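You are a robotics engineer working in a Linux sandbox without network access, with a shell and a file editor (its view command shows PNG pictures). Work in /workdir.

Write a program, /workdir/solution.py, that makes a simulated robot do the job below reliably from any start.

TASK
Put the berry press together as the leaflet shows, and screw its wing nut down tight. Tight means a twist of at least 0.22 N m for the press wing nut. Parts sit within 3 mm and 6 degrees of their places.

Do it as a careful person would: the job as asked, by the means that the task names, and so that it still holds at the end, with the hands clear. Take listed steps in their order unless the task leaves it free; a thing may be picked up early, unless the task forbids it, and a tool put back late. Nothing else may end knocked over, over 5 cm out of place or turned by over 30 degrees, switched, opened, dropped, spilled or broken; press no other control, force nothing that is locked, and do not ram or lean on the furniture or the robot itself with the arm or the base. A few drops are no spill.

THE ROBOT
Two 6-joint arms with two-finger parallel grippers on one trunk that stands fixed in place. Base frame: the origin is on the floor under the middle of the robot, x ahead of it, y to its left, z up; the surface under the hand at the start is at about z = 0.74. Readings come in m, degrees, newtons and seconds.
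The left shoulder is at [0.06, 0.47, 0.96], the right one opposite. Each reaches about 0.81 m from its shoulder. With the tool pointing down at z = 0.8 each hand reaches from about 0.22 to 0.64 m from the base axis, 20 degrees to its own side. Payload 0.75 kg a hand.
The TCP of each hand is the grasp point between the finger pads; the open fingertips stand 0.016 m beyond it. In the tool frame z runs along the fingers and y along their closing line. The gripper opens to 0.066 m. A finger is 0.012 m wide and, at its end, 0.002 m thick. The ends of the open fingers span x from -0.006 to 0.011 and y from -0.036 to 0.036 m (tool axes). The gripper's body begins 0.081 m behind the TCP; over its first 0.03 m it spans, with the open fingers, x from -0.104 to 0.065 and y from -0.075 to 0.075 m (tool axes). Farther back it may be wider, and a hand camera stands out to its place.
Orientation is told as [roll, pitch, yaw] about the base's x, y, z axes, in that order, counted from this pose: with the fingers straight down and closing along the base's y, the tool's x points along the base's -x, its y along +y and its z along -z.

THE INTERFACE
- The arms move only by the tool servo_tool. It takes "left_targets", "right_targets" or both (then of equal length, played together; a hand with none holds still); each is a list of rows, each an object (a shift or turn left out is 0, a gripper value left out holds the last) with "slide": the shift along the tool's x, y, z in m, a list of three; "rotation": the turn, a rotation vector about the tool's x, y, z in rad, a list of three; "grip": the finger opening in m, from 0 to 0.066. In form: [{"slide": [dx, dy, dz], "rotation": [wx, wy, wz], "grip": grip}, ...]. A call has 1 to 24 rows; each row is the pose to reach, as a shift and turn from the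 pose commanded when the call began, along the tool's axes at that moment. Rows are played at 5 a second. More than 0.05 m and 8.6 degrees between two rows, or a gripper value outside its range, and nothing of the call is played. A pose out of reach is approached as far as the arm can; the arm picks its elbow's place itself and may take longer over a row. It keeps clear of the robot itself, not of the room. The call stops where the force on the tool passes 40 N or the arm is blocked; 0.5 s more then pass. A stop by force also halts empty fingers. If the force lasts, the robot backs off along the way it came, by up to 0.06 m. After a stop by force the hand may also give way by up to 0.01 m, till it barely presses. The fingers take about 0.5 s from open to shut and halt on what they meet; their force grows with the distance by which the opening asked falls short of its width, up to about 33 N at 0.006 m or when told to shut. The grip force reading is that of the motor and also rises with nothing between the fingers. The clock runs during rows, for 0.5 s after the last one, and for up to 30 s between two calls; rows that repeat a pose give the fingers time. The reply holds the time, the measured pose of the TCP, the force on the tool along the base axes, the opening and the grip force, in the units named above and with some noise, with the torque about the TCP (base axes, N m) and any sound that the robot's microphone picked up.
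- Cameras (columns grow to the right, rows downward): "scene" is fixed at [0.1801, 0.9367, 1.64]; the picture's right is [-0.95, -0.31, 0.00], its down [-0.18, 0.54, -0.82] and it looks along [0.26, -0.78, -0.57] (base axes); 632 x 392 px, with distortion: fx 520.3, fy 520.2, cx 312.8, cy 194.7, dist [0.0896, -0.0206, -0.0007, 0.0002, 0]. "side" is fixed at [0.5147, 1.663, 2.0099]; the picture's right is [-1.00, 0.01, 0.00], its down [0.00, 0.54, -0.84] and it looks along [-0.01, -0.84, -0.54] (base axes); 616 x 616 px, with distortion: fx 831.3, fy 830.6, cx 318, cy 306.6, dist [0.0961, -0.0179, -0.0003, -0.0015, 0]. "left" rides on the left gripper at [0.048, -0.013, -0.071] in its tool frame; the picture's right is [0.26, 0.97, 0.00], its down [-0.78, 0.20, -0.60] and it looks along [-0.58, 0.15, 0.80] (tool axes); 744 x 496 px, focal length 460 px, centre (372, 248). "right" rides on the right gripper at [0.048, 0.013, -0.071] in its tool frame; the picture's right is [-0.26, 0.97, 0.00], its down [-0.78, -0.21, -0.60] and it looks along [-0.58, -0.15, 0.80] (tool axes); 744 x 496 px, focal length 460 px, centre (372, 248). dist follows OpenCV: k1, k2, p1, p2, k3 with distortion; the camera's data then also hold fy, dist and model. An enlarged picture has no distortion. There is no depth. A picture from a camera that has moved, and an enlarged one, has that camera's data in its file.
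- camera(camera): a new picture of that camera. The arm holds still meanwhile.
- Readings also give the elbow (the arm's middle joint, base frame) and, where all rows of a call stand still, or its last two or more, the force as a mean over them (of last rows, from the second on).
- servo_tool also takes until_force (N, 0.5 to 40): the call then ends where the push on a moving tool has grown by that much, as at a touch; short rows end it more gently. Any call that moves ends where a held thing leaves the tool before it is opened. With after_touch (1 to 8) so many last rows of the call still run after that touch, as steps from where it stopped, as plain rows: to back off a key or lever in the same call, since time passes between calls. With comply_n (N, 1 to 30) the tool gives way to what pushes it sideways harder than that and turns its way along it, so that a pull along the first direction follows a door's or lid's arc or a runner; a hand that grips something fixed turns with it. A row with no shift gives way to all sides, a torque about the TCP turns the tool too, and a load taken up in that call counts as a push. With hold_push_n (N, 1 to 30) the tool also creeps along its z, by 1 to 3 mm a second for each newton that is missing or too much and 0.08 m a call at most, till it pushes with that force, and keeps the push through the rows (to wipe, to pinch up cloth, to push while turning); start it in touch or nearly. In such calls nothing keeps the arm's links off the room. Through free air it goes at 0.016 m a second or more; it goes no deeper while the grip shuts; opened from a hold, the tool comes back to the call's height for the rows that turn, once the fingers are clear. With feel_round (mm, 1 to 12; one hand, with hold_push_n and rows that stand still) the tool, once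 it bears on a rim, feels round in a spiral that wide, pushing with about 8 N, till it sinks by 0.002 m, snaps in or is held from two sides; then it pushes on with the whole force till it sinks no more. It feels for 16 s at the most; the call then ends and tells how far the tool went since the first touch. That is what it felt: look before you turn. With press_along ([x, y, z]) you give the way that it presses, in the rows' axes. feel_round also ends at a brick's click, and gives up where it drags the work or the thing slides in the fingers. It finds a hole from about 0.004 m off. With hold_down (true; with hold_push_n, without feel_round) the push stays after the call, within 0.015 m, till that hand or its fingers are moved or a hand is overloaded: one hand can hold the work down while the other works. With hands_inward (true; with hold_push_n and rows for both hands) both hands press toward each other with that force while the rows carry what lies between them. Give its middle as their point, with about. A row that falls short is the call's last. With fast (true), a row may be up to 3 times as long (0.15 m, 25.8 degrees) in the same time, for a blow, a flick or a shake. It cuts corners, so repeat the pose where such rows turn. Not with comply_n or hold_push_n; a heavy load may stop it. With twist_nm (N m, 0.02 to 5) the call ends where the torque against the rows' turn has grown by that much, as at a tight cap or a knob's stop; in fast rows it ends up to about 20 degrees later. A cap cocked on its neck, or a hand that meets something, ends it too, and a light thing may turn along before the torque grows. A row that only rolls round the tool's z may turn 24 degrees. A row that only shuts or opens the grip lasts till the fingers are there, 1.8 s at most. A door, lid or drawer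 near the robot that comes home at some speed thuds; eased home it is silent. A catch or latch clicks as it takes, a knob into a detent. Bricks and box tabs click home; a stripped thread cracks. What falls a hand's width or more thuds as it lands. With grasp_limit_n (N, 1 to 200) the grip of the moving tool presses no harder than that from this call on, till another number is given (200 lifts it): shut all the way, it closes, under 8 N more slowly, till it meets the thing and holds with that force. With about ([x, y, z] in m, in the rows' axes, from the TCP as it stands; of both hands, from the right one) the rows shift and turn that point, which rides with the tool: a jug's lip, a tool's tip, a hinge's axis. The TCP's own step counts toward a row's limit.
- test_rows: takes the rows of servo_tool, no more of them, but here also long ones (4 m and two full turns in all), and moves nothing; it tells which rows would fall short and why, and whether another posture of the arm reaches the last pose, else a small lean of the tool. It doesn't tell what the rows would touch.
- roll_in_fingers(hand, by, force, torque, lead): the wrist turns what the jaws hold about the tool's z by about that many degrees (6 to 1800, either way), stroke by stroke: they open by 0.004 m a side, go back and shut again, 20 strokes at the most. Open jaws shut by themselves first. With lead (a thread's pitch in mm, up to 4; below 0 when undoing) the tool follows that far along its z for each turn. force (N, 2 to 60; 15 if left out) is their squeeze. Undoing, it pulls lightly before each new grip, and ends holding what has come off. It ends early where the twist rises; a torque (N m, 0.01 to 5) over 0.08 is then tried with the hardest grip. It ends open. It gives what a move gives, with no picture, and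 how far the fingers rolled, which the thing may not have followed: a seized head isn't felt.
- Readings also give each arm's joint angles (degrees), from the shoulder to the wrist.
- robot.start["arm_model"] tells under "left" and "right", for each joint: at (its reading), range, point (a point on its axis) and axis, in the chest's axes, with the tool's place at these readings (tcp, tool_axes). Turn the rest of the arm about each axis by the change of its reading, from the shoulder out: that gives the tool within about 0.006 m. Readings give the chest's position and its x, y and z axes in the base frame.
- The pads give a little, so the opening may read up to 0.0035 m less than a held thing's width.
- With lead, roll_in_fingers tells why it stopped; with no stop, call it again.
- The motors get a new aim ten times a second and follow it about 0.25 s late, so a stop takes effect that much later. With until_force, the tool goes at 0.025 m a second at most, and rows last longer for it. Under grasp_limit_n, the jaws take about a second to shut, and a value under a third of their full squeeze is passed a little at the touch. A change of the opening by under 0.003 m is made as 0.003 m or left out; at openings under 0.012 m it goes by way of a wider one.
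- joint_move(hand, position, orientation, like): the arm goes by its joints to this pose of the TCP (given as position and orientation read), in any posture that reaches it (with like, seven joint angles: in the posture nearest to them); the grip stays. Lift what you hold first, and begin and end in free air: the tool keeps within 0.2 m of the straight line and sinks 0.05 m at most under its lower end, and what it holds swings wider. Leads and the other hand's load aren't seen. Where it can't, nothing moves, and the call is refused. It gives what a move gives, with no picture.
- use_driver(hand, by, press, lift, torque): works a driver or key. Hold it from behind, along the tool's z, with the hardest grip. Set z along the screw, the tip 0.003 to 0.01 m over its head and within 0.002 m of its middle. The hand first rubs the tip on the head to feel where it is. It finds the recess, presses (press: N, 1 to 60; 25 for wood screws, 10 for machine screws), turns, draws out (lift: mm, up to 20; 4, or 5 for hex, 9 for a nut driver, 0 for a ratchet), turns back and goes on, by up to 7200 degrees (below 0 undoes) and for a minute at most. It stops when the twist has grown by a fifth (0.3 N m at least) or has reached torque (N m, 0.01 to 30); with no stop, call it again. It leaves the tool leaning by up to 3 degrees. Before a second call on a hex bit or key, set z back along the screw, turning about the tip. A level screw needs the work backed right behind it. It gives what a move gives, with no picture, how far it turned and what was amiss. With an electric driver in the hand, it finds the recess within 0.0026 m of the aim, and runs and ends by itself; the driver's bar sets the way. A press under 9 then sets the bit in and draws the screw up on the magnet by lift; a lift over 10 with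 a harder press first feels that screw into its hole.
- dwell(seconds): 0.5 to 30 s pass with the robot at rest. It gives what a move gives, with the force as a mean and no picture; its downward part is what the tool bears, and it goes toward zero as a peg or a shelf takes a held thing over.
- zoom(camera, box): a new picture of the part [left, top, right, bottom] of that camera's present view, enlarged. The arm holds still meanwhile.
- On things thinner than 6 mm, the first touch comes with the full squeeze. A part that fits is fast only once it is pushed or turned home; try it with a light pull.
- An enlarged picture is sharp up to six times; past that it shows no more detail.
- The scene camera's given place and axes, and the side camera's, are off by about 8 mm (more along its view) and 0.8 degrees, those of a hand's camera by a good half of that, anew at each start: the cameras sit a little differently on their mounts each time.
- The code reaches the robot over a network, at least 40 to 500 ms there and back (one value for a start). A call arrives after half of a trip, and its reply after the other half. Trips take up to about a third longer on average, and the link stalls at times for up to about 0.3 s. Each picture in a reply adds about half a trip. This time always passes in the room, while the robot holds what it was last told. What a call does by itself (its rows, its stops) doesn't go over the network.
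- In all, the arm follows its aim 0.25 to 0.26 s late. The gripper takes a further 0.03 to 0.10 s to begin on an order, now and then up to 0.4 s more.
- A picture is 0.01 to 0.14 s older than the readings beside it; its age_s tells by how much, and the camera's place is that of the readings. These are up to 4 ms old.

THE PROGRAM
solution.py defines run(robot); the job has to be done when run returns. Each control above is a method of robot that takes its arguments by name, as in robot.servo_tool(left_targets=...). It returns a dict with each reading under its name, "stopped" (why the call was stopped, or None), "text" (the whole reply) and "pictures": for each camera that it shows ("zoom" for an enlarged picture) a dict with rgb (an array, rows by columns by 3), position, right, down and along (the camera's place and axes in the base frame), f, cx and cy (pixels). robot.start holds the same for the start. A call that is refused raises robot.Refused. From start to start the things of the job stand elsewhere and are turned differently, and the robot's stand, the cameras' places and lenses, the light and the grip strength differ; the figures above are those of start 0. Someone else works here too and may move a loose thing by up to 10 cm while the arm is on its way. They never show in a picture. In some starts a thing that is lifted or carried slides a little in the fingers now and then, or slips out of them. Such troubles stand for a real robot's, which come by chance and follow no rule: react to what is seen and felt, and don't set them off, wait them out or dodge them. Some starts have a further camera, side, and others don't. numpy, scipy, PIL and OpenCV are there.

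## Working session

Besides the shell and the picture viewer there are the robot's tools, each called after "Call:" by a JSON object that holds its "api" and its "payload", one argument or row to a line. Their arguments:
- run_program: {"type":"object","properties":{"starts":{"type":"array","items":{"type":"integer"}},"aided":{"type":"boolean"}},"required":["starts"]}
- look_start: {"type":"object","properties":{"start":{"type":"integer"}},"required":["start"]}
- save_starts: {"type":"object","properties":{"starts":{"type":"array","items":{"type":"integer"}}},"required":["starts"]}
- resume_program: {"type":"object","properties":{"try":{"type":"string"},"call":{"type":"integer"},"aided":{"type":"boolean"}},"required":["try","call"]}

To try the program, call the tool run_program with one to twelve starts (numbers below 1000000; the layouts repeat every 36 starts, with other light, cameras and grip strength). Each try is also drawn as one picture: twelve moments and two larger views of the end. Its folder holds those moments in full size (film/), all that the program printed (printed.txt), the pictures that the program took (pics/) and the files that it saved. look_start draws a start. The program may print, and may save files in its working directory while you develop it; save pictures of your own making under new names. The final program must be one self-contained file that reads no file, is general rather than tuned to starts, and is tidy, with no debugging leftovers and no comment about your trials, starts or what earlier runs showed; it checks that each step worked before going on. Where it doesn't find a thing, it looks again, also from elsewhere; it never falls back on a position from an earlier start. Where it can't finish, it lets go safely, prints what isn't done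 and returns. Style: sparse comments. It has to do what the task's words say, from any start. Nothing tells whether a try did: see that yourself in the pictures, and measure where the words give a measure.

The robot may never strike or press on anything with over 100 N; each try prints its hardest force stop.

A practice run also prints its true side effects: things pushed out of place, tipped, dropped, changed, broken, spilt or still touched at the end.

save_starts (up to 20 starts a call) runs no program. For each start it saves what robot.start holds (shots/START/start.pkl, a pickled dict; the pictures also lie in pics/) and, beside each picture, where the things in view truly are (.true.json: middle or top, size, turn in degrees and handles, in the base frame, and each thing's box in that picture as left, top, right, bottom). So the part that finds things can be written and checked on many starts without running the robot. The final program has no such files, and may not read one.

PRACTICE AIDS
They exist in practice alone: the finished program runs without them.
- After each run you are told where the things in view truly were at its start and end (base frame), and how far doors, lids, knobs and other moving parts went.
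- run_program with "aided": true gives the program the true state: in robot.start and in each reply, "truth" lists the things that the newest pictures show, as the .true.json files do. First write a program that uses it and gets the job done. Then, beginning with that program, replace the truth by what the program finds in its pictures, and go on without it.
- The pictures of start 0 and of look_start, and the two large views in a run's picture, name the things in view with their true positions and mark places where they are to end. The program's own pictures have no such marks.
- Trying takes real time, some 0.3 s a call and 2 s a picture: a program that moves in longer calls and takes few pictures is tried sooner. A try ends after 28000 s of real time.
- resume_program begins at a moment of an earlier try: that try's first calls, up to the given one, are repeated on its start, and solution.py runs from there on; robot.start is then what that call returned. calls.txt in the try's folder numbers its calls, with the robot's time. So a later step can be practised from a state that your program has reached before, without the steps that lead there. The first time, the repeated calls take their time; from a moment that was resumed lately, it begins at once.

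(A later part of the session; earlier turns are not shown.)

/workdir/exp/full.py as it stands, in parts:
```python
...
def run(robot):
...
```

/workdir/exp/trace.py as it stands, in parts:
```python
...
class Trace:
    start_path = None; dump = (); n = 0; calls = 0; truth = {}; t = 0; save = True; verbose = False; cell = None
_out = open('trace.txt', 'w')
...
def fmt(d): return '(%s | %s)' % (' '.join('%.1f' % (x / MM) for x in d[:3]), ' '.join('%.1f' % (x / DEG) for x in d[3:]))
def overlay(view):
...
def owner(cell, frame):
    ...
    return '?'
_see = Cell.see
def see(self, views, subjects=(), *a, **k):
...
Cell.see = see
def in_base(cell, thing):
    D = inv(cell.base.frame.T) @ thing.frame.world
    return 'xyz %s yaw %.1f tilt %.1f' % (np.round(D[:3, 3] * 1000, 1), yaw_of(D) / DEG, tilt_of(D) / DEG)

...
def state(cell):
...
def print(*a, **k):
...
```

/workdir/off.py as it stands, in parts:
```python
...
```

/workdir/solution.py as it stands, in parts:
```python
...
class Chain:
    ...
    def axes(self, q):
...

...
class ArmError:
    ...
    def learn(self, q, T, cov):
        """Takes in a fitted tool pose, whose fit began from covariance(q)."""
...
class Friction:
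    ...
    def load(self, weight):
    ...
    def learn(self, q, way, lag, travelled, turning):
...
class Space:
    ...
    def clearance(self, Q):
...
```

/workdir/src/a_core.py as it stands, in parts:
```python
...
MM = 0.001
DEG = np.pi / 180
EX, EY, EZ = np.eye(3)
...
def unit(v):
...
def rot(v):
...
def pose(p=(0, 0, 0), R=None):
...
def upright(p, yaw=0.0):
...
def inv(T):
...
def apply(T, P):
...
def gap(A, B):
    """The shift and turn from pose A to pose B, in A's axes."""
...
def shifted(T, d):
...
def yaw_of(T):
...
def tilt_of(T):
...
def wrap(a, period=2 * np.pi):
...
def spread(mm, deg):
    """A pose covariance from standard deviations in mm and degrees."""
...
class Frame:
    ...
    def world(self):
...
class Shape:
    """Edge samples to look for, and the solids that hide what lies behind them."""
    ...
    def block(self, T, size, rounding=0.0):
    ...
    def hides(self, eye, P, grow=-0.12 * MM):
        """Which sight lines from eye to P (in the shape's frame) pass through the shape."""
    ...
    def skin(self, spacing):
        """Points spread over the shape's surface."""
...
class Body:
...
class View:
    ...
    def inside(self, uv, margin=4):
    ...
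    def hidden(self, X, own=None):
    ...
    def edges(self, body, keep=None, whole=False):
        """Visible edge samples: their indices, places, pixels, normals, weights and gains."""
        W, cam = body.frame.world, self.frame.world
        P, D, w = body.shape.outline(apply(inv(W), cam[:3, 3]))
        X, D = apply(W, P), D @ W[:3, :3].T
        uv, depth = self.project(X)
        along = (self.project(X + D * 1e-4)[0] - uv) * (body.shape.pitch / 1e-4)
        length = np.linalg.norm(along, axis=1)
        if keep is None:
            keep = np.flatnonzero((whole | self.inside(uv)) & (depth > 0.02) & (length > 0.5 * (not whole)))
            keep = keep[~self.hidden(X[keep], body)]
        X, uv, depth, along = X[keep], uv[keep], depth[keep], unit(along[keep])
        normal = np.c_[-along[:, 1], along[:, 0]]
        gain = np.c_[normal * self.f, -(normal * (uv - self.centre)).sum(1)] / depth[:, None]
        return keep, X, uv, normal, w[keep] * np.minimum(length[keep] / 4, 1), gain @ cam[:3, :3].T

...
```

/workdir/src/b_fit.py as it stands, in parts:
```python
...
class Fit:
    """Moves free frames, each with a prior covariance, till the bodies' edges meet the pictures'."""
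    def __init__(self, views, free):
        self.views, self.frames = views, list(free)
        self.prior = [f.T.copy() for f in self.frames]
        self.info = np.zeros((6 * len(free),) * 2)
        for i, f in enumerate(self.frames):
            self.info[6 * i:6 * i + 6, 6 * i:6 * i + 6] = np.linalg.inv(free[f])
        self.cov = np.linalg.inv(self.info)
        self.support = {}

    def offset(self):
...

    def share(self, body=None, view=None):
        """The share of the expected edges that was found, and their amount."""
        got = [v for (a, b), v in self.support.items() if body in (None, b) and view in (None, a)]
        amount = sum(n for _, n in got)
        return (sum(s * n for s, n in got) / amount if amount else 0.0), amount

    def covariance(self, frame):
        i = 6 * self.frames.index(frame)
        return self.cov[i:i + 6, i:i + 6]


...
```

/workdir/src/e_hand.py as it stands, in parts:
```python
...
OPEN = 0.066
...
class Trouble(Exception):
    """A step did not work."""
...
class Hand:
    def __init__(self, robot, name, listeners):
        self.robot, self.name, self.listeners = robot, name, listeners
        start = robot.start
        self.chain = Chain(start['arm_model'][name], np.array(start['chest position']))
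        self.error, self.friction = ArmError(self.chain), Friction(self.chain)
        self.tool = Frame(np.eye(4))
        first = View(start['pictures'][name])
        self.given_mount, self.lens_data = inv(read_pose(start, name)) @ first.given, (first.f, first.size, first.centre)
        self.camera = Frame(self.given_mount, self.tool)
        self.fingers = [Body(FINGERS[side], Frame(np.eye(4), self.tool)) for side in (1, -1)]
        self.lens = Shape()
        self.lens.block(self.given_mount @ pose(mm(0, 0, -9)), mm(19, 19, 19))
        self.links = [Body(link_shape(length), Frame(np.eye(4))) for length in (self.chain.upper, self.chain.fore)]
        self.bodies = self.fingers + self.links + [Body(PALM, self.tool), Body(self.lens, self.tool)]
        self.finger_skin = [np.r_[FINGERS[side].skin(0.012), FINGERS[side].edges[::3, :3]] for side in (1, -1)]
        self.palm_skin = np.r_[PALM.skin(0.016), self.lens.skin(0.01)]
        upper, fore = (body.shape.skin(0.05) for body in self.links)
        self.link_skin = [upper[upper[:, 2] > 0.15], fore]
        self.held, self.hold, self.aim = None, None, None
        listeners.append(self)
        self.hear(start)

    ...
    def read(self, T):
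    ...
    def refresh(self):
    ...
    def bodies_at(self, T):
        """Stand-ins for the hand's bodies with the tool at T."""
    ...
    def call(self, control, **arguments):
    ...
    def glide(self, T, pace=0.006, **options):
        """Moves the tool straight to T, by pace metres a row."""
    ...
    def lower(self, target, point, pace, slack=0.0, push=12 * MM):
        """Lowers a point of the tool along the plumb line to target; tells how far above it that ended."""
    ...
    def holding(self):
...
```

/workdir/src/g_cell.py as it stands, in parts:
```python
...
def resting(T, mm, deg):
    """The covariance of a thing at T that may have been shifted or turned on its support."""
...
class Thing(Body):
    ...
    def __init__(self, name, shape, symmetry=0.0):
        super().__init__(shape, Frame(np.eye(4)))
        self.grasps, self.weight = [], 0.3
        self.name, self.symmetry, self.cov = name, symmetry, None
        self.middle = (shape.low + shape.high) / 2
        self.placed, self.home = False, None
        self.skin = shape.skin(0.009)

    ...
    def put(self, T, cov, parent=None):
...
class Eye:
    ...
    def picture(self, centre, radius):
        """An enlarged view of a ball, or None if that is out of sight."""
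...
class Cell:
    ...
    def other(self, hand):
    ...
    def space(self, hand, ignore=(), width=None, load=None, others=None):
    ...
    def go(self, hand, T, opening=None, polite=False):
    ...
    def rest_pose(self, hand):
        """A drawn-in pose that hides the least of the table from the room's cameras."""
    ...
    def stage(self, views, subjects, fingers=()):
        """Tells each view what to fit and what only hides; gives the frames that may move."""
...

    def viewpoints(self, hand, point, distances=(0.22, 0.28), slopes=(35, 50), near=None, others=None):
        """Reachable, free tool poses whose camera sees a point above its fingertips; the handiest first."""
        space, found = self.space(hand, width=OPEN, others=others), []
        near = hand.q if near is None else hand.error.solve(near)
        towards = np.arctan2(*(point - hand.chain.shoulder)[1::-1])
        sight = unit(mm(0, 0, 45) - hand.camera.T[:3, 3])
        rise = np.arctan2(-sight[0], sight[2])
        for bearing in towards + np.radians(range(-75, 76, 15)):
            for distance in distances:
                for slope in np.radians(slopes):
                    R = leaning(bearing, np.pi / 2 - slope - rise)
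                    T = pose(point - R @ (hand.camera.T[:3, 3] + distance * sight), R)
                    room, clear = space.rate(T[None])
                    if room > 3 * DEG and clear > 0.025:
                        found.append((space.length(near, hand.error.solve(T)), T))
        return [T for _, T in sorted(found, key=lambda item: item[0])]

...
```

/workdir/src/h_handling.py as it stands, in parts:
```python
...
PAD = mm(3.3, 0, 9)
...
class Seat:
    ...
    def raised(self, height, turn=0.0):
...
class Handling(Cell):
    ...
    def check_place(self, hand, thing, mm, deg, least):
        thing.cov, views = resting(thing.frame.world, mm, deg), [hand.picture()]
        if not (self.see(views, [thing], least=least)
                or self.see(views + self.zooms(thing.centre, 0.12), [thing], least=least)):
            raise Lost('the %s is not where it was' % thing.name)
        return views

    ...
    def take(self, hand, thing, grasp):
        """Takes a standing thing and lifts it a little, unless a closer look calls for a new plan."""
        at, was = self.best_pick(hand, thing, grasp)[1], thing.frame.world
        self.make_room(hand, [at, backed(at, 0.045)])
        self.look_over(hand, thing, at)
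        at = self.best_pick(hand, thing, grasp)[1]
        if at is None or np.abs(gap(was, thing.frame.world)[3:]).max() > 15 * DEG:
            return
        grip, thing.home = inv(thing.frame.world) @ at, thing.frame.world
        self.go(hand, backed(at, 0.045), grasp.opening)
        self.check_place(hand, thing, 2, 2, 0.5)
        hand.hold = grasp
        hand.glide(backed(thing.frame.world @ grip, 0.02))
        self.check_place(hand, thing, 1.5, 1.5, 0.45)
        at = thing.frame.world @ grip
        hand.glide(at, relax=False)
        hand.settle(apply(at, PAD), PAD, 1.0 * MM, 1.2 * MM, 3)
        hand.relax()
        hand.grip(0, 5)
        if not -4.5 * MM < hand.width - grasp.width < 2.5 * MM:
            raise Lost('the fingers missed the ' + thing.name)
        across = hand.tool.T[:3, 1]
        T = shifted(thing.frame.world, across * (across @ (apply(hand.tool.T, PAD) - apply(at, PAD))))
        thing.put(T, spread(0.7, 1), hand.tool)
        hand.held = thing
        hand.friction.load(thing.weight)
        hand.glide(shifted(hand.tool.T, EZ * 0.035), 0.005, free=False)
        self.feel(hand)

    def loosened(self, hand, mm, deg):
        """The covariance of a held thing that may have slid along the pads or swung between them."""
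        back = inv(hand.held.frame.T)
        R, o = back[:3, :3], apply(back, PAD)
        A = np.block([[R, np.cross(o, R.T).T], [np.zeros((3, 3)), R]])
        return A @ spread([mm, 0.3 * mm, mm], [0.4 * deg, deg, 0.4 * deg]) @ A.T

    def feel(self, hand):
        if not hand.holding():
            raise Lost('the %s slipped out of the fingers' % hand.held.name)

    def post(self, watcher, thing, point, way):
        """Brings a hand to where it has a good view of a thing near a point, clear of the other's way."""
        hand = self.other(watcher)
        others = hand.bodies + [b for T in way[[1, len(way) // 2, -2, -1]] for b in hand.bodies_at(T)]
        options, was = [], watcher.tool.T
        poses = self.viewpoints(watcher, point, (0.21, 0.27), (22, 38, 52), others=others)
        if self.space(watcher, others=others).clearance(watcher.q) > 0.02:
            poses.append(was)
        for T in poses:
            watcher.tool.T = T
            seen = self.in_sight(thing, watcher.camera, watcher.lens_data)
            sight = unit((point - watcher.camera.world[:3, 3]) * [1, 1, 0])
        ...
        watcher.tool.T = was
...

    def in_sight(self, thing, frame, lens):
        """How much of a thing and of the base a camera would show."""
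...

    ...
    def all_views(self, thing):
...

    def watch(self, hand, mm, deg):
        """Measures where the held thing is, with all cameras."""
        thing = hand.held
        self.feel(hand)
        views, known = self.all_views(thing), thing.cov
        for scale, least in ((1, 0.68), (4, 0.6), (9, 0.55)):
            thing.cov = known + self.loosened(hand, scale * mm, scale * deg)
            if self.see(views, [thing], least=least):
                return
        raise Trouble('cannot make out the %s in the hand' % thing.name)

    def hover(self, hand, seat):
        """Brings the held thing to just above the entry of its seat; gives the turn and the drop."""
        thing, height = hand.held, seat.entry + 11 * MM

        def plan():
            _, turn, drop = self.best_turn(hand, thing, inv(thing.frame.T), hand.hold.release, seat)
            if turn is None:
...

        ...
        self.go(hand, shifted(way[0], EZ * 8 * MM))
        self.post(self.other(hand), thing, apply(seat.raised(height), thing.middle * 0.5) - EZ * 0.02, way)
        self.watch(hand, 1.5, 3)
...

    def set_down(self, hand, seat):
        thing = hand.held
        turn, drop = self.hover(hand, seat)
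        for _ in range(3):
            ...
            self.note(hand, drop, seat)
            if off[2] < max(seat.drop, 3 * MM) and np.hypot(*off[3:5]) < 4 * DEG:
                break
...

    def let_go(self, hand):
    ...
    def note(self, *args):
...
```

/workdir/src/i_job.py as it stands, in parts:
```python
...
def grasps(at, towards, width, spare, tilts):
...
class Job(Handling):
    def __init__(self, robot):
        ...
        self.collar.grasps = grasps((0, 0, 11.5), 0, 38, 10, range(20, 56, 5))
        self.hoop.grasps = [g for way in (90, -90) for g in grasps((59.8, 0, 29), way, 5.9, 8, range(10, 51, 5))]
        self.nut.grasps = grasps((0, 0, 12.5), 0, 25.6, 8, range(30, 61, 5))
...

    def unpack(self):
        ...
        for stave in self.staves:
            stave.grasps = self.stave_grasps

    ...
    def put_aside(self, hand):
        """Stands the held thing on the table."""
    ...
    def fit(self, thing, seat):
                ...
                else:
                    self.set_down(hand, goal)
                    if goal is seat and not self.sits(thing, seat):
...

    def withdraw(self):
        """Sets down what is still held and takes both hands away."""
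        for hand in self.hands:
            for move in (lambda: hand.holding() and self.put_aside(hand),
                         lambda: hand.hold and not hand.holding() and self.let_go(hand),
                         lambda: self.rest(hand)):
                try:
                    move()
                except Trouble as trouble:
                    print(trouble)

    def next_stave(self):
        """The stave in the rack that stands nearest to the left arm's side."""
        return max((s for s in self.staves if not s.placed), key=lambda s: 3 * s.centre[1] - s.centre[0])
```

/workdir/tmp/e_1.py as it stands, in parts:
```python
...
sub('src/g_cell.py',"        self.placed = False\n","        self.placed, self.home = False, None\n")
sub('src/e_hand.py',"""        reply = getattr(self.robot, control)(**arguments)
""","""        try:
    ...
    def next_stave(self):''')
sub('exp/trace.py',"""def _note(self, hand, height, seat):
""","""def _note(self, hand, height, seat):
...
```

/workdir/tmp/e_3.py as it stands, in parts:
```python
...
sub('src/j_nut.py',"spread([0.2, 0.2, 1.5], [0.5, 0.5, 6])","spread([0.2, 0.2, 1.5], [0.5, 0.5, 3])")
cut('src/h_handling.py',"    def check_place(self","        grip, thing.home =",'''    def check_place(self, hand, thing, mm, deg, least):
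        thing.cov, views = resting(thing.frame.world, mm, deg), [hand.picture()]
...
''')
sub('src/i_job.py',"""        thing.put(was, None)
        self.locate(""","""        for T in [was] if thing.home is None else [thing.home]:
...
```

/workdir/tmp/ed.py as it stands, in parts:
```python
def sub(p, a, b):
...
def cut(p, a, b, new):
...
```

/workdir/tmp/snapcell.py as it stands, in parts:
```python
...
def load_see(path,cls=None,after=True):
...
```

View /workdir/tmp/m.png

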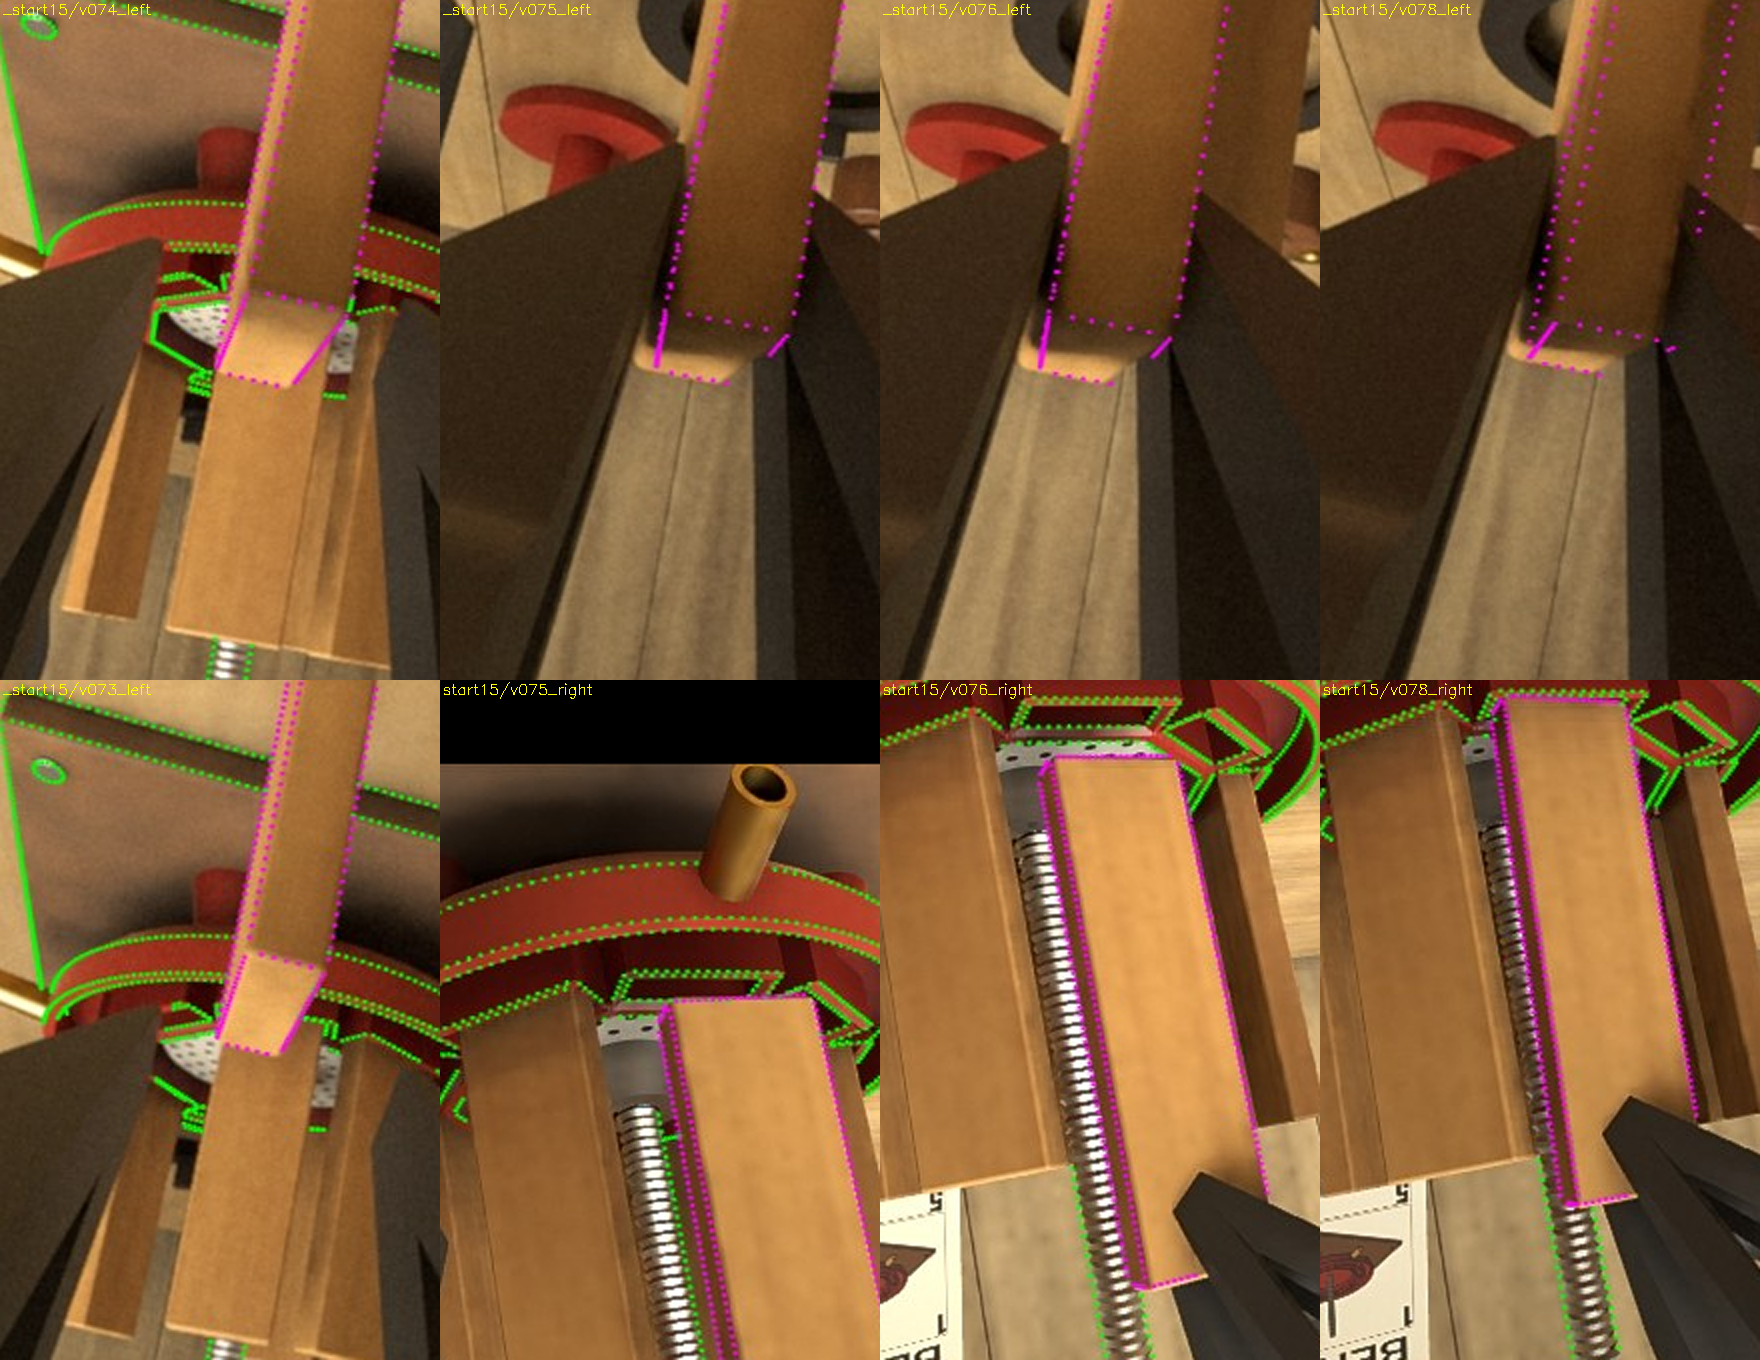

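```bash
cd /workdir && awk '/SNAP 10/,/SNAP 11/' runs/032_start16/trace.txt | sed -E 's/ [a-z]{2}\/(base|rack):[0-9.]+\([0-9]+\)//g; s/ (scene|side)\([^)]*\)//g' | cut -c1-190; awk '/SNAP 13/,/SNAP 14/' runs/032_start16/trace.txt | sed -E 's/ [a-z]{2}\/(base|rack):[0-9.]+\([0-9]+\)//g; s/ (left|right|scene|side)\([^)]*\)//g' | cut -c1-170
```

```text
[656 1362s] SNAP 10 call 656
[656 1362s] plan basket hoop right tilt 40 direct 0.2s
[659 1374s] see#105 check_place ri/ hoop:0.87(461) > right(0.3 0.3 0.4 | 0.0 0.2 -0.0) basket hoop(-0.4 -0.5 0.1 | -0.1 -0.1 0.8) 0.3s
[661 1380s] see#106 check_place ri/ hoop:0.92(235) > right(0.3 0.1 0.1 | 0.0 0.0 -0.0) basket hoop(-0.8 -0.7 0.0 | -0.0 -0.0 -1.1) 0.1s
[663 1383s] see#107 check_place ri/ hoop:0.84(151) > right(0.1 0.0 0.1 | -0.0 0.0 0.0) basket hoop(-0.1 -0.0 0.0 | -0.0 0.0 -0.1) 0.0s
[669 1393s] grip right 0 -> 15.2 32.1 q [ 35.  38. 119. -97.  30. 144.]
[669 1393s] PRINT the fingers missed the basket hoop
[671 1396s] grip right 18 -> 18.2 0.0 q [ 35.  38. 119. -97.  30. 145.]
[681 1426s] see#108 find sc/ hoop:0.87(444) si/ hoop:0.87(446) > basket hoop(0.3 5.2 -0.6 | 0.1 0.0 -0.9) 0.4s
[681 1426s] FOUND basket hoop xyz [ -73.4 -218.2   -0.1] yaw 72.1 tilt 0.1 TRUE [ -73. -218.   18.] yaw -102.0 tilt 0; believed [ -73.4 -218.2   17.7]
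[681 1426s] plan basket hoop right tilt 40 direct 0.2s
[684 1436s] see#109 check_place ri/ hoop:0.87(472) > right(0.3 0.3 0.4 | 0.1 0.1 -0.0) basket hoop(-0.3 -0.3 0.1 | -0.1 -0.0 5.9) 0.1s
[686 1442s] see#110 check_place FAILED >  0.2s
[688 1442s] see#111 check_place FAILED >  1.0s
[688 1442s] PRINT the basket hoop is not where it was
[695 1459s] see#112 find FAILED >  0.8s
[697 1459s] see#113 find FAILED >  0.8s
[698 1459s] see#114 search sc/ hoop:0.83(355) > basket hoop(0.0 0.0 -0.0 | 0.1 -0.0 0.0) 0.2s
[698 1459s] FOUND basket hoop xyz [   6.6 -213.7    0.3] yaw 77.2 tilt 0.1 TRUE [   7. -214.   18.] yaw -102.0 tilt 0; believed [   6.6 -213.7   18.1]
[698 1459s] plan basket hoop right tilt 50 direct 0.3s
[701 1477s] see#115 check_place ri/ hoop:0.90(476) > right(0.2 0.5 0.1 | -0.0 0.1 0.0) basket hoop(-0.8 -0.6 0.1 | -0.0 -0.0 1.3) 0.1s
[703 1481s] see#116 check_place ri/ hoop:0.95(267) > right(0.2 0.1 0.1 | 0.0 0.0 -0.0) basket hoop(-0.6 -0.3 0.1 | -0.0 -0.0 -1.1) 0.1s
[705 1485s] see#117 check_place ri/ hoop:0.94(212) > right(0.1 -0.0 0.1 | -0.0 -0.0 0.0) basket hoop(0.1 0.1 0.0 | 0.0 0.0 -0.4) 0.1s
[708 1491s] grip right 0 -> 15.4 32.4 q [  30.   46.  107. -111.   34.  147.]
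[708 1491s] PRINT the fingers missed the basket hoop
[710 1494s] grip right 18 -> 18.4 0.1 q [  30.   46.  107. -111.   34.  147.]
[718 1512s] see#118 find sc/ hoop:0.88(432) si/ hoop:0.83(350) > basket hoop(0.9 0.4 -0.5 | -0.0 0.0 0.4) 0.3s
[718 1512s] FOUND basket hoop xyz [   7.  -214.3   -0. ] yaw 77.4 tilt 0.1 TRUE [   7. -214.   18.] yaw -102.0 tilt 0; believed [   7.  -214.3   17.8]
[718 1512s] plan basket hoop right tilt 50 direct 0.2s
[721 1524s] see#119 check_place ri/ hoop:0.90(476) > right(0.3 0.6 0.2 | -0.0 0.1 -0.0) basket hoop(-0.8 -0.2 0.2 | -0.0 -0.0 1.1) 0.1s
[723 1528s] see#120 check_place ri/ hoop:0.95(268) > right(0.3 0.1 0.1 | 0.0 -0.0 -0.0) basket hoop(-0.5 -0.5 0.1 | 0.0 -0.0 -1.5) 0.1s
[725 1532s] see#121 check_place ri/ hoop:0.93(216) > right(0.1 -0.0 0.2 | -0.0 -0.0 0.0) basket hoop(0.1 0.1 0.1 | 0.0 0.0 -0.2) 0.1s
[728 1538s] grip right 0 -> 5.5 32.3 q [  30.   46.  107. -111.   34.  147.]
[739 1571s] see#122 watch le/ hoop:0.91(453) ri/ hoop:0.84(117) sc/ hoop:0.90(334) > left(-0.1 -0.4 0.1 | 0.0 0.0 -0.0) right(-0.1 -0.1 0.5 | -0.0 0.1 0.0) basket hoop(-0.1 -0.4 -0.8 | 0.0 0
[743 1575s] see#123 watch le/ hoop:0.88(449) ri/ hoop:0.78(116) sc/ hoop:0.85(334) > left(-0.0 -0.1 -0.0 | -0.0 0.0 0.0) right(0.1 -0.0 -0.1 | -0.1 0.0 0.0) basket hoop(-0.0 0.2 0.0 | -0.0 0
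[751 1590s]    lower to 0: (-1.0 0.3 0.4 | 0.4 0.5 -0.0) F [-5.9 -6.3  0.3] w 5.5 load 2.5
[753 1593s] grip right 18 -> 17.7 0.0 q [ 49.  43.  75. -60.  41.  90.]
[757 1596s] see#124 sits le/ hoop:0.88(421) ri/ hoop:0.92(200) sc/ hoop:0.81(369) > left(-0.0 -0.0 -0.0 | -0.0 0.0 0.0) right(-0.1 -0.1 0.1 | -0.0 0.0 -0.1) basket hoop(-0.7 0.8 0.1 | 0.0 0.
[757 1596s] SITS True basket hoop xyz [ -0.8  -0.7 134.3] yaw 89.8 tilt 0.0 TRUE [ -1.  -1. 153.] yaw -90.0 tilt 0; believed [ -0.8  -0.7 152.1]
[757 1596s] SNAP 11 call 757
[860 1795s] SNAP 13 call 860
[860 1795s] plan thrust collar right tilt 55 direct 0.7s
[864 1809s] see#137 check_place ri/ollar:0.97(119) > thrust collar(1.9 -2.7 -0.0 | 0.0 -0.0 -0.0) 0.0s
[866 1813s] see#138 check_place ri/ollar:0.98(144) > thrust collar(-0.4 -0.3 0.0 | 0.0 -0.0 -0.0) 0.0s
[868 1816s] see#139 check_place ri/ollar:0.97(146) > thrust collar(-0.1 0.1 0.1 | 0.0 0.0 0.0) 0.0s
[874 1826s] grip right 0 -> 37.0 32.1 q [ 16.  63.  75. -92.  36. 125.]
[875 1829s] PRINT no way to set the thrust collar down
[879 1835s] PRINT no way to set the thrust collar down
[891 1860s] see#140 watch le/ollar:0.96(107) ri/ollar:0.95(138) si/ollar:0.97(120) > thrust collar(0.2 -0.1 -0.1 | 0.2 -0.0 -0.0) 0.3s
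[895 1864s] see#141 watch le/ollar:0.97(104) ri/ollar:0.92(137) si/ollar:0.96(126) > thrust collar(-0.1 -0.1 -0.0 | 0.0 0.0 -0.0) 0.2s
[898 1871s]    lower to 0: (-0.0 -0.3 0.2 | 0.1 0.4 129.9) F [-4.9 -3.1  5.6] w 37.0 load 0.8
[900 1874s] grip right 50 -> 50.1 0.0 q [  33.   53.  101.   93.   47. -147.]
[901 1877s] plan thrust collar right tilt 55 direct 1.8s
[903 1882s] see#142 check_place ri/ollar:0.94(125) > thrust collar(0.1 -0.2 -0.1 | -0.0 -0.1 -0.0) 0.2s
[905 1886s] see#143 check_place ri/ollar:0.99(145) > thrust collar(0.2 0.2 -0.2 | 0.0 0.0 0.0) 0.2s
[907 1890s] see#144 check_place ri/ollar:0.98(145) > thrust collar(-0.5 -0.3 -0.1 | 0.1 0.0 0.0) 0.2s
[911 1898s] grip right 0 -> 37.0 32.0 q [  33.   53.  101.   94.   48. -147.]
[919 1917s] see#145 watch le/ollar:0.97(56) ri/ollar:0.95(140) si/ollar:0.96(130) > thrust collar(-0.3 0.1 0.1 | -0.1 0.1 0.0) 0.3s
[923 1921s] see#146 watch le/ollar:0.96(57) ri/ollar:0.97(140) si/ollar:0.98(129) > thrust collar(0.0 0.0 -0.0 | 0.0 0.0 -0.0) 0.2s
[938 1946s]    lower to 0: (0.9 0.8 0.3 | 0.2 0.1 110.4) F [4.8 1.5 4.7] w 37.0 load 1.1
[940 1949s] grip right 50 -> 50.1 0.0 q [ 30.  49.  63.  63.  45. -87.]
[944 1952s] see#147 sits le/ollar:0.88(60) ri/ollar:0.91(91) si/ollar:0.89(92) > thrust collar(-0.6 -0.9 0.4 | -0.0 0.1 -0.0) 0.3s
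[944 1952s] SITS True thrust collar xyz [  0.6   0.9 177.4] yaw 180.0 tilt 0.1 TRUE [  1.   1. 182.] yaw 17.0 tilt 0; believed [  0.6   0.9 182.9]
[944 1952s] SNAP 14 call 944
```

```bash
cd /workdir && cat tmp/ed.py; grep -n "fingers=\|keep=\|fingers)" src/*.py | cut -c1-160; cp -r src tmp/src_032
```

```text
def sub(p, a, b):
    p='/workdir/'+p; s=open(p).read(); assert s.count(a)==1, (p, s.count(a), a); open(p,'w').write(s.replace(a,b))
def cut(p, a, b, new):
    p='/workdir/'+p; s=open(p).read(); i=s.index(a); j=s.index(b,i+1) if b else len(s); open(p,'w').write(s[:i]+new+s[j:])
src/a_core.py:295:    def edges(self, body, keep=None, whole=False):
src/g_cell.py:123:    def stage(self, views, subjects, fingers=()):
src/g_cell.py:140:    def see(self, views, subjects=(), fingers=(), least=0.45, reach=None, keep=True):
src/g_cell.py:142:        free = self.stage(views, subjects, fingers)
src/g_cell.py:174:            fit = self.see(views, [thing], reach=0, keep=False)
src/g_cell.py:219:            fit = self.see([view], [thing], reach=4 * spacing * view.f / depth, keep=False)
```

```bash
cd /workdir && cat > tmp/p1.py <<'EOF'
exec(open('/workdir/tmp/ed.py').read())
cut('src/g_cell.py','    def stage(self','    def viewpoints(self','''    def stage(self, views, subjects):
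        """Tells each view what to fit and what only hides; gives the frames that may move."""
        marks = [t for t in self.marks if t.cov is not None and t not in subjects]
        scenery = self.known() + [body for hand in self.hands for body in hand.bodies]
        free = {thing.frame: thing.cov for thing in subjects}
        for view in views:
            unseen = [body for hand in self.hands if view.frame is hand.camera for body in hand.links + [hand.lens]]
            view.bodies = marks + list(subjects)
            view.screens = [body for body in scenery if body not in view.bodies + unseen]
        for hand in self.hands:
            if hand.held in subjects or any(view.frame is hand.camera for view in views):
                free[hand.tool] = hand.error.covariance(hand.q)
        for eye in self.eyes:
            if any(view.frame is eye.frame for view in views):
                free[eye.frame] = eye.cov + spread(0.1, 0.005)
        return free

    def attempt(self, views, subjects, reach=None, seed=0):
        """Fits the views and moves nothing; the fit keeps the poses that it found."""
        fit = Fit(views, self.stage(views, subjects)).run(reach, seed)
        for frame, T in zip(fit.frames, fit.prior):
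            fit.result[frame], frame.T = frame.T, T
        return fit

    def adopt(self, fit, subjects):
        for frame, T in fit.result.items():
            frame.T = T
        places = [thing.frame.world for thing in subjects]
        for hand in self.hands:
            if hand.tool in fit.frames:
                hand.error.learn(hand.q, hand.tool.T, fit.covariance(hand.tool))
                hand.refresh()
        for eye in self.eyes:
            if eye.frame in fit.frames:
                eye.cov = fit.covariance(eye.frame)
        for thing, T in zip(subjects, places):
            thing.put(T, fit.covariance(thing.frame), thing.frame.parent)

    def see(self, views, subjects=(), least=0.45, reach=None):
        """Fits the views and takes over the result, unless too few of the expected edges were there."""
        for seed in range(3):
            fit = self.attempt(views, subjects, reach, seed)
            if all(share > least and amount > 12 for share, amount in map(fit.share, subjects or [None])):
                self.adopt(fit, subjects)
                return True
        return False

    def scan(self, views, thing, cov):
        """Turns a thing about its axis to the angle at which it fits the views best."""
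        T, fits = thing.frame.world, []
        for angle in np.arange(0, thing.symmetry, 5 * DEG):
            thing.put(T @ upright((0, 0, 0), wrap(angle, thing.symmetry)), cov)
            fits.append(self.attempt(views, [thing], reach=0))
        thing.put(max(fits, key=lambda fit: fit.evidence(thing)).result[thing.frame], cov)

''')
sub('src/g_cell.py','fit = self.see([view], [thing], reach=4 * spacing * view.f / depth, keep=False)','fit = self.attempt([view], [thing], reach=4 * spacing * view.f / depth)')
sub('src/g_cell.py','''        self.grasps, self.weight = [], 0.3
''','''        self.grasps, self.weight, self.flat = [], 0.3, False
''')
sub('src/e_hand.py','''        self.lens = Shape()
        self.lens.block(''','''        self.lens = Body(Shape(), self.tool)
        self.lens.shape.block(''')
sub('src/e_hand.py','Body(self.lens, self.tool)]','self.lens]')
sub('src/e_hand.py','self.lens.skin(0.01)','self.lens.shape.skin(0.01)')
sub('src/b_fit.py','        self.support = {}\n','        self.support, self.result = {}, {}\n')
cut('src/b_fit.py','    def share(self','    def covariance(','''    def share(self, body=None):
        """The share of the expected edges that was found, and their amount."""
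        got = [found for (_, seen), found in self.support.items() if body in (None, seen)]
        amount = sum(n for _, n in got)
        return (sum(s * n for s, n in got) / amount if amount else 0.0), amount

    def evidence(self, body):
        share, amount = self.share(body)
        return amount * (share - 0.4)

''')
sub('src/a_core.py','def edges(self, body, keep=None, whole=False):','def edges(self, body, whole=False):')
sub('src/a_core.py','''        if keep is None:
            keep = np.flatnonzero((whole | self.inside(uv)) & (depth > 0.02) & (length > 0.5 * (not whole)))
            keep = keep[~self.hidden(X[keep], body)]
''','''        keep = np.flatnonzero((whole | self.inside(uv)) & (depth > 0.02) & (length > 0.5 * (not whole)))
        keep = keep[~self.hidden(X[keep], body)]
''')

sub('src/h_handling.py','''        thing.cov, views = resting(thing.frame.world, mm, deg), [hand.picture()]
''','''        thing.cov, views = resting(thing.frame.world, mm, deg / 3 if thing.flat else deg), [hand.picture()]
''')
cut('src/h_handling.py','''        thing.put(T, spread(0.7, 1), hand.tool)''','''    def feel(self''','''        thing.put(T, spread(0.7, 1), hand.tool)
        hand.held = thing
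        if thing.flat:
            self.lay_flush(hand)
        hand.friction.load(thing.weight)
        hand.glide(shifted(hand.tool.T, EZ * 0.035), 0.005, free=False)
        self.feel(hand)

    def lay_flush(self, hand):
        """The pads turn a flat thing till its faces lie against them."""
        T = hand.held.frame.T
        T = pose(PAD, rot(np.cross(T[:3, 1], EY) * np.sign(T[1, 1]))) @ pose(-PAD) @ T
        hand.held.frame.T = shifted(T, -EY * T[1, 3])
        hand.held.cov = self.loosened(hand, [0.7, 0.15, 0.7], [0.3, 1, 0.3])

    def loosened(self, hand, mm, deg):
        """The covariance of a held thing that may have shifted along, and turned about, the tool's axes."""
        back = inv(hand.held.frame.T)
        R, o = back[:3, :3], apply(back, PAD)
        A = np.block([[R, np.cross(o, R.T).T], [np.zeros((3, 3)), R]])
        return A @ spread(mm, deg) @ A.T

''')
cut('src/h_handling.py','''    def watch(self''','''    def hover(self''','''    def watch(self, hand, mm, deg):
        """Measures where the held thing is, with all cameras, allowing for it to have slid or swung."""
        thing = hand.held
        self.feel(hand)
        views, known, options = self.all_views(thing), thing.cov, []
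        for seed, (slid, swung, odds) in enumerate(((mm, deg, 0), (5, 4, 9), (5, 10, 9), (10, 25, 14))):
            across, askew = (0.05, 0.08) if thing.flat else (0.25 * slid, 0.3 * swung)
            thing.cov = known + self.loosened(hand, [slid, across, slid], [askew, swung, askew])
            fit = self.attempt(views, [thing], seed=seed)
            options.append((fit.evidence(thing) - odds, fit))
        thing.cov, fit = known, max(options, key=first)[1]
        share, amount = fit.share(thing)
        if share < 0.55 or amount < 12:
            raise Trouble('cannot make out the %s in the hand' % thing.name)
        self.adopt(fit, [thing])

''')
cut('src/h_handling.py','''    def post(self''','''    def in_sight(self''','''    def post(self, watcher, thing, seat, way, anew):
        """Brings a hand to where it has a good view of a thing above its seat, clear of the other's way."""
        hand, above = self.other(watcher), seat.raised(seat.entry + 11 * MM)
        point, axis = apply(above, thing.middle * 0.5) - EZ * 0.02, apply(above, np.outer([0, 1, 2], thing.middle))
        others = hand.bodies + [b for T in way[[1, len(way) // 2, -2, -1]] for b in hand.bodies_at(T)]
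        options, was, back = [], watcher.tool.T, inv(self.base.frame.T)
        poses = self.viewpoints(watcher, point, (0.21, 0.27), (22, 38, 52), others=others)
        if self.space(watcher, others=others).clearance(watcher.q) > 0.02:
            poses.append(was)
        for T in poses:
            watcher.tool.T = T
            eye, seen = watcher.camera.world[:3, 3], self.in_sight(thing, watcher.camera, watcher.lens_data)
            across = np.linalg.norm(np.cross(unit((point - eye) * [1, 1, 0]), unit(hand.tool.T[:3, 2] * [1, 1, 0])))
            score = np.sqrt(seen[0] * (20 + min(seen[1], 500))) * (0.7 + across)
            if thing.flat:
                score *= 1 - 0.5 * self.base.shape.hides(apply(back, eye), apply(back, axis), 8 * MM).mean()
            if anew:
                score *= min(0.4 + 5 * np.linalg.norm(T[:3, 3] - was[:3, 3]), 1)
            options.append((score * (1.3 if T is was else 1), T))
        watcher.tool.T = was
        best = max(options, key=first, default=(0, self.rest_pose(watcher)))[1]
        if best is not was:
            self.go(watcher, best, OPEN, polite=True)

''')
sub('src/h_handling.py','def hover(self, hand, seat):','def hover(self, hand, seat, anew):')
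sub('src/h_handling.py','self.post(self.other(hand), thing, apply(seat.raised(height), thing.middle * 0.5) - EZ * 0.02, way)','self.post(self.other(hand), thing, seat, way, anew)')
sub('src/h_handling.py','''    def set_down(self, hand, seat):
        thing = hand.held
        turn, drop = self.hover(hand, seat)''','''    def set_down(self, hand, seat, anew=False):
        thing = hand.held
        turn, drop = self.hover(hand, seat, anew)''')
sub('src/h_handling.py','''            if off[2] < max(seat.drop, 3 * MM) and np.hypot(*off[3:5]) < 4 * DEG:''','''            if (off[2] < max(seat.drop, 3 * MM) or not seat.entry) and np.hypot(*off[3:5]) < 4 * DEG:''')
sub('src/i_job.py','self.set_down(hand, goal)','self.set_down(hand, goal, misses > 0)')
sub('src/i_job.py','            stave.grasps = self.stave_grasps','            stave.grasps, stave.flat = self.stave_grasps, True')
sub('src/i_job.py','grasps((59.8, 0, 29), way, 5.9, 8, range(10, 51, 5))','grasps((59.8, 0, 31), way, 5.9, 5, range(10, 51, 5))')
cut('src/i_job.py','    def withdraw(self','    def next_stave','''    def withdraw(self):
        """Sets down what is still held and takes both hands away."""
        def lay_down(hand):
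            if hand.holding():
                foot = hand.held.frame.T[:3, 3]
                hand.lower(np.r_[apply(hand.tool.T, foot)[:2], self.table], foot, 8 * MM)

        for hand in self.hands:
            for move in (lambda h: h.holding() and self.put_aside(h), lay_down,
                         lambda h: h.hold and self.let_go(h), self.rest):
                try:
                    move(hand)
                except Trouble as trouble:
                    print(trouble)

''')
cut('exp/trace.py','_see = Cell.see','def in_base','''_attempt, _adopt, _see, _watch = Cell.attempt, Cell.adopt, Cell.see, Handling.watch
def attempt(self, views, subjects, *a, **k):
    fit = _attempt(self, views, subjects, *a, **k)
    Trace.fits.append(fit)
    return fit
def adopt(self, fit, subjects):
    Trace.chosen = fit
    _adopt(self, fit, subjects)
def traced(self, call, caller, subjects, args):
    frames = [h.tool for h in self.hands] + [e.frame for e in self.eyes] + [t.frame for t in subjects]
    before = [f.T.copy() for f in frames]; t0 = _time.time()
    pre = state(self); Trace.fits, Trace.chosen = [], None
    try:
        return call()
    finally:
        if Trace.fits:
            fit, views = Trace.chosen, Trace.fits[0].views
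            Trace.n += 1
            if Trace.save and (fit is None or caller in Trace.dump):
                pickle.dump((pre, [(owner(self, v.frame), cv2.imencode('.png', v.rgb)[1], v.f, v.centre) for v in views], [self.things.index(t) for t in subjects], (caller, args), getattr(Trace, 'last', []), fit and state(self)), open('see%03d.pkl' % Trace.n, 'wb'))
            moved = ['%s%s' % (owner(self, f), fmt(gap(b, f.T))) for f, b in zip(frames, before) if np.abs(f.T - b).max() > 1e-9]
            sh = 'FAILED' if fit is None else ' '.join('%s/%s:%.2f(%d)' % (owner(self, v.frame)[:2], owner(self, b.frame)[-5:], s, n) for (v, b), (s, n) in fit.support.items())
            extra = ''
            if caller == 'watch':
                th = subjects[0]
                extra = 'EV %s pick %s %s' % ([int(f.evidence(th)) for f in Trace.fits], fit and Trace.fits.index(fit), err_of(self, th))
            note('see#%d' % Trace.n, caller, sh, '>', ' '.join(moved), extra, '%.1fs' % (_time.time() - t0))
            if Trace.save:
                for v in views: cv2.imwrite('v%03d_%s.jpg' % (Trace.n, owner(self, v.frame)), overlay(v), [1, 88])
def see(self, views, subjects=(), *a, **k):
    return traced(self, lambda: _see(self, views, subjects, *a, **k), _sys._getframe(1).f_code.co_name, subjects, (a, k))
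def watch(self, hand, mm, deg):
    return traced(self, lambda: _watch(self, hand, mm, deg), 'watch', [hand.held], (mm, deg))
Trace.fits = []
Cell.attempt, Cell.adopt, Cell.see, Handling.watch = attempt, adopt, see, watch
def err_of(cell, thing, truth=None):
    D = inv(cell.base.frame.T) @ thing.frame.world
    c = apply(D, thing.middle)
    cands = [t for t in (getattr(Trace, 'last', []) if truth is None else truth) if thing.name in t['name']]
    if not cands: return 'no truth'
    t = min(cands, key=lambda t: np.linalg.norm(np.array(t['centre']) - [.53, -.05, .74] - c))
    e = (c - (np.array(t['centre']) - [.53, -.05, .74])) / MM
    return 'ERR %.1f %.1f %.1f yaw %.1f tilt %.1f/%s' % (*e, wrap(yaw_of(D) / DEG - t['yaw'], 180) if thing.symmetry else 0, tilt_of(D) / DEG, t['tilt'])
''')
sub('exp/trace.py','dump = ();',"dump = ('watch',);")
EOF
python3 tmp/p1.py && python3 build.py exp/trace.py src/z_run.py exp/full.py && python3 -c "
import ast;ast.parse(open('solution.py').read())" && python3 -m pyflakes solution.py 2>/dev/null | head; cat dev.py | head -30
```

```text
import glob,pickle,os,time,json
from mont import mont
for _f in sorted(glob.glob('/workdir/src/[a-y]_*.py')): exec(compile(open(_f).read(),_f,'exec'))
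np.set_printoptions(precision=4,suppress=True,linewidth=170)
def draw(view,scale=1.0,crop=None,col=None):
    im=cv2.resize(view.rgb[...,::-1],None,fx=scale,fy=scale,interpolation=cv2.INTER_CUBIC)
    cols=[(0,255,0),(255,255,0),(255,0,255),(0,255,255),(255,128,0)]
    for k,b in enumerate(view.bodies):
        uv=view.edges(b)[2]
        for u in (uv+.5)*scale-.5: cv2.circle(im,(int(u[0]*16),int(u[1]*16)),int(10*max(1,scale*.6)),cols[k%5],-1,cv2.LINE_AA,4)
    if crop: im=im[int(crop[1]*scale):int(crop[3]*scale),int(crop[0]*scale):int(crop[2]*scale)]
    return im
def shape_fit(make,par,names,views,free,iters=6,widths=(2.5,1.5,1,.8),sig=2.0,verbose=True):
    """make(par)->dict key->Shape ; bodies carry .key ; par in mm"""
    def setp(p):
        S=make(p)
        for v in views:
            for b in v.bodies+v.screens:
                if hasattr(b,'key'): b.shape=S[b.key]
        return S
    p0=dict(par); fit=Fit(views,free)
    for it in range(iters):
        S=setp(par); J,w,E=fit.sample(int(2*widths[0])+2)
        base=[(v,b,sl,v.edges(b)) for v,b,sl in fit.groups]
        K=np.zeros((len(J),len(names)))
        for j,n in enumerate(names):
            for h in (1e-3,-1e-3):
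                q=dict(par); q[n]+=h; S2=make(q)
                if all(len(S2[k].edges)==len(S[k].edges) for k in S): break
            setp(q)
```

```bash
cd /workdir && cat > tmp/rewatch.py <<'EOF'
exec(open('/workdir/tmp/snapcell.py').read())
Trace.save=False
def note(*a): print(*a)
def rewatch(path, fix=None, args=None):
    cell,views,subs,a,truth=load_see(path,after=False)
    cell.all_views=lambda t: views
    hand=[h for h in cell.hands if h.held][0]
    Trace.last=truth if isinstance(truth,list) else []
    if fix: fix(cell,hand)
    try: cell.watch(hand,*(args or a[1]))
    except Trouble as t: print(t)
    return cell,views,hand
if __name__=='__main__':
    for p in sys.argv[1:]:
        cell,views,hand=rewatch('/workdir/'+p, lambda c,h: h.held.flat and c.lay_flush(h),(1.5,3))
        T=hand.held.frame.T; print('in tool: y %.2f normal'%(apply(T,[0,0,.1])[1]/MM), T[:3,1]/DEG)
EOF
python3 tmp/rewatch.py runs/032_start8/see048.pkl runs/032_start15/see077.pkl runs/032_start13/see029.pkl runs/032_start13/see076.pkl runs/032_start7/see071.pkl runs/032_start17/see116.pkl | sed -E 's/ [a-z]{2}\/(base|rack):[0-9.]+\([0-9]+\)//g; s/ (scene|side)\([^)]*\)//g'
```

```text
see#48 watch le/stave:0.44(97) ri/stave:0.71(124) si/stave:0.75(70) > left(0.2 -0.4 -0.3 | -0.0 0.0 -0.1) right(-0.1 0.1 -0.0 | 0.0 0.0 0.0) stave(-0.7 -0.4 0.6 | -0.3 0.2 0.5) EV [67, 67, 67, 67] pick 0 no truth 2.1s
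in tool: y 0.00 normal [ -0.17 -57.29   0.51]
see#77 watch le/stave:0.73(95) ri/stave:0.97(161) > left(-0.4 -0.0 0.2 | -0.0 0.2 -0.0) right(-0.0 0.0 0.0 | 0.0 -0.0 -0.0) stave(3.8 1.3 0.5 | 0.6 -2.1 0.1) EV [124, 105, 119, 125] pick 0 no truth 2.0s
in tool: y -0.25 normal [ -0.44 -57.29  -0.4 ]
see#29 watch le/stave:0.55(60) ri/stave:0.81(166) sc/stave:0.91(14) > left(0.8 0.9 -2.0 | -0.1 0.0 0.3) right(0.3 0.4 0.4 | -0.2 0.0 -0.1) stave(-11.6 -0.1 -1.8 | -0.3 -2.1 -0.0) EV [-21, 61, 84, 44] pick 2 no truth 1.7s
in tool: y -0.31 normal [  0.25 -57.3    0.09]
see#76 watch le/stave:0.78(78) ri/stave:0.62(196) > left(0.0 -0.0 -0.1 | 0.1 0.1 -0.0) right(-0.3 0.3 -0.1 | -0.2 0.0 0.0) stave(-1.5 0.3 -2.0 | 0.1 -0.3 -0.0) EV [60, 72, 56, 73] pick 1 no truth 2.1s
in tool: y -0.11 normal [ -0.03 -57.3   -0.1 ]
see#71 watch le/stave:0.73(83) ri/stave:0.61(175) > left(0.2 -0.2 -0.4 | 0.0 -0.0 0.0) right(-0.0 0.0 -0.1 | -0.0 0.0 0.0) stave(-0.2 -0.1 1.0 | -0.2 -0.1 0.4) EV [64, 64, 64, 64] pick 0 no truth 1.9s
in tool: y -0.17 normal [ -0.16 -57.29   0.4 ]
see#116 watch le/plate:0.90(207) ri/plate:0.96(253) si/plate:0.94(240) > left(-0.1 -0.2 -0.3 | 0.0 0.0 -0.0) right(-0.2 -0.2 0.8 | -0.0 0.2 -0.0) pressing plate(6.2 18.2 2.0 | 14.3 -5.0 0.0) EV [375, 377, 376, 375] pick 0 no truth 1.3s
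in tool: y -0.08 normal [-49.63  19.66  20.82]
```

```bash
cd /workdir && cat >> tmp/rewatch.py <<'EOF'
def pics(cell,views,tag):
    cell.stage(views,[h.held for h in cell.hands if h.held])
    fs=[]
    for v in views:
        fs.append('/workdir/tmp/o_%s_%s.png'%(tag,owner(cell,v.frame))); cv2.imwrite(fs[-1],overlay(v))
    return fs
EOF
python3 - <<'EOF'
import sys
src=open('/workdir/tmp/rewatch.py').read().replace("__name__=='__main__'","False")
exec(src)
def note(*a): pass
fs=[]
for i,p in enumerate(['runs/032_start8/see048.pkl','runs/032_start13/see076.pkl','runs/032_start7/see071.pkl']):
    cell,views,hand=rewatch('/workdir/'+p, lambda c,h: h.held.flat and c.lay_flush(h),(1.5,3))
    fs+=pics(cell,views,str(i))
os.system('python3 /workdir/tmp/crop.py /workdir/tmp/m.png 1.5 280 380 4 '+' '.join(fs))
EOF
```

```text
(no output)
```

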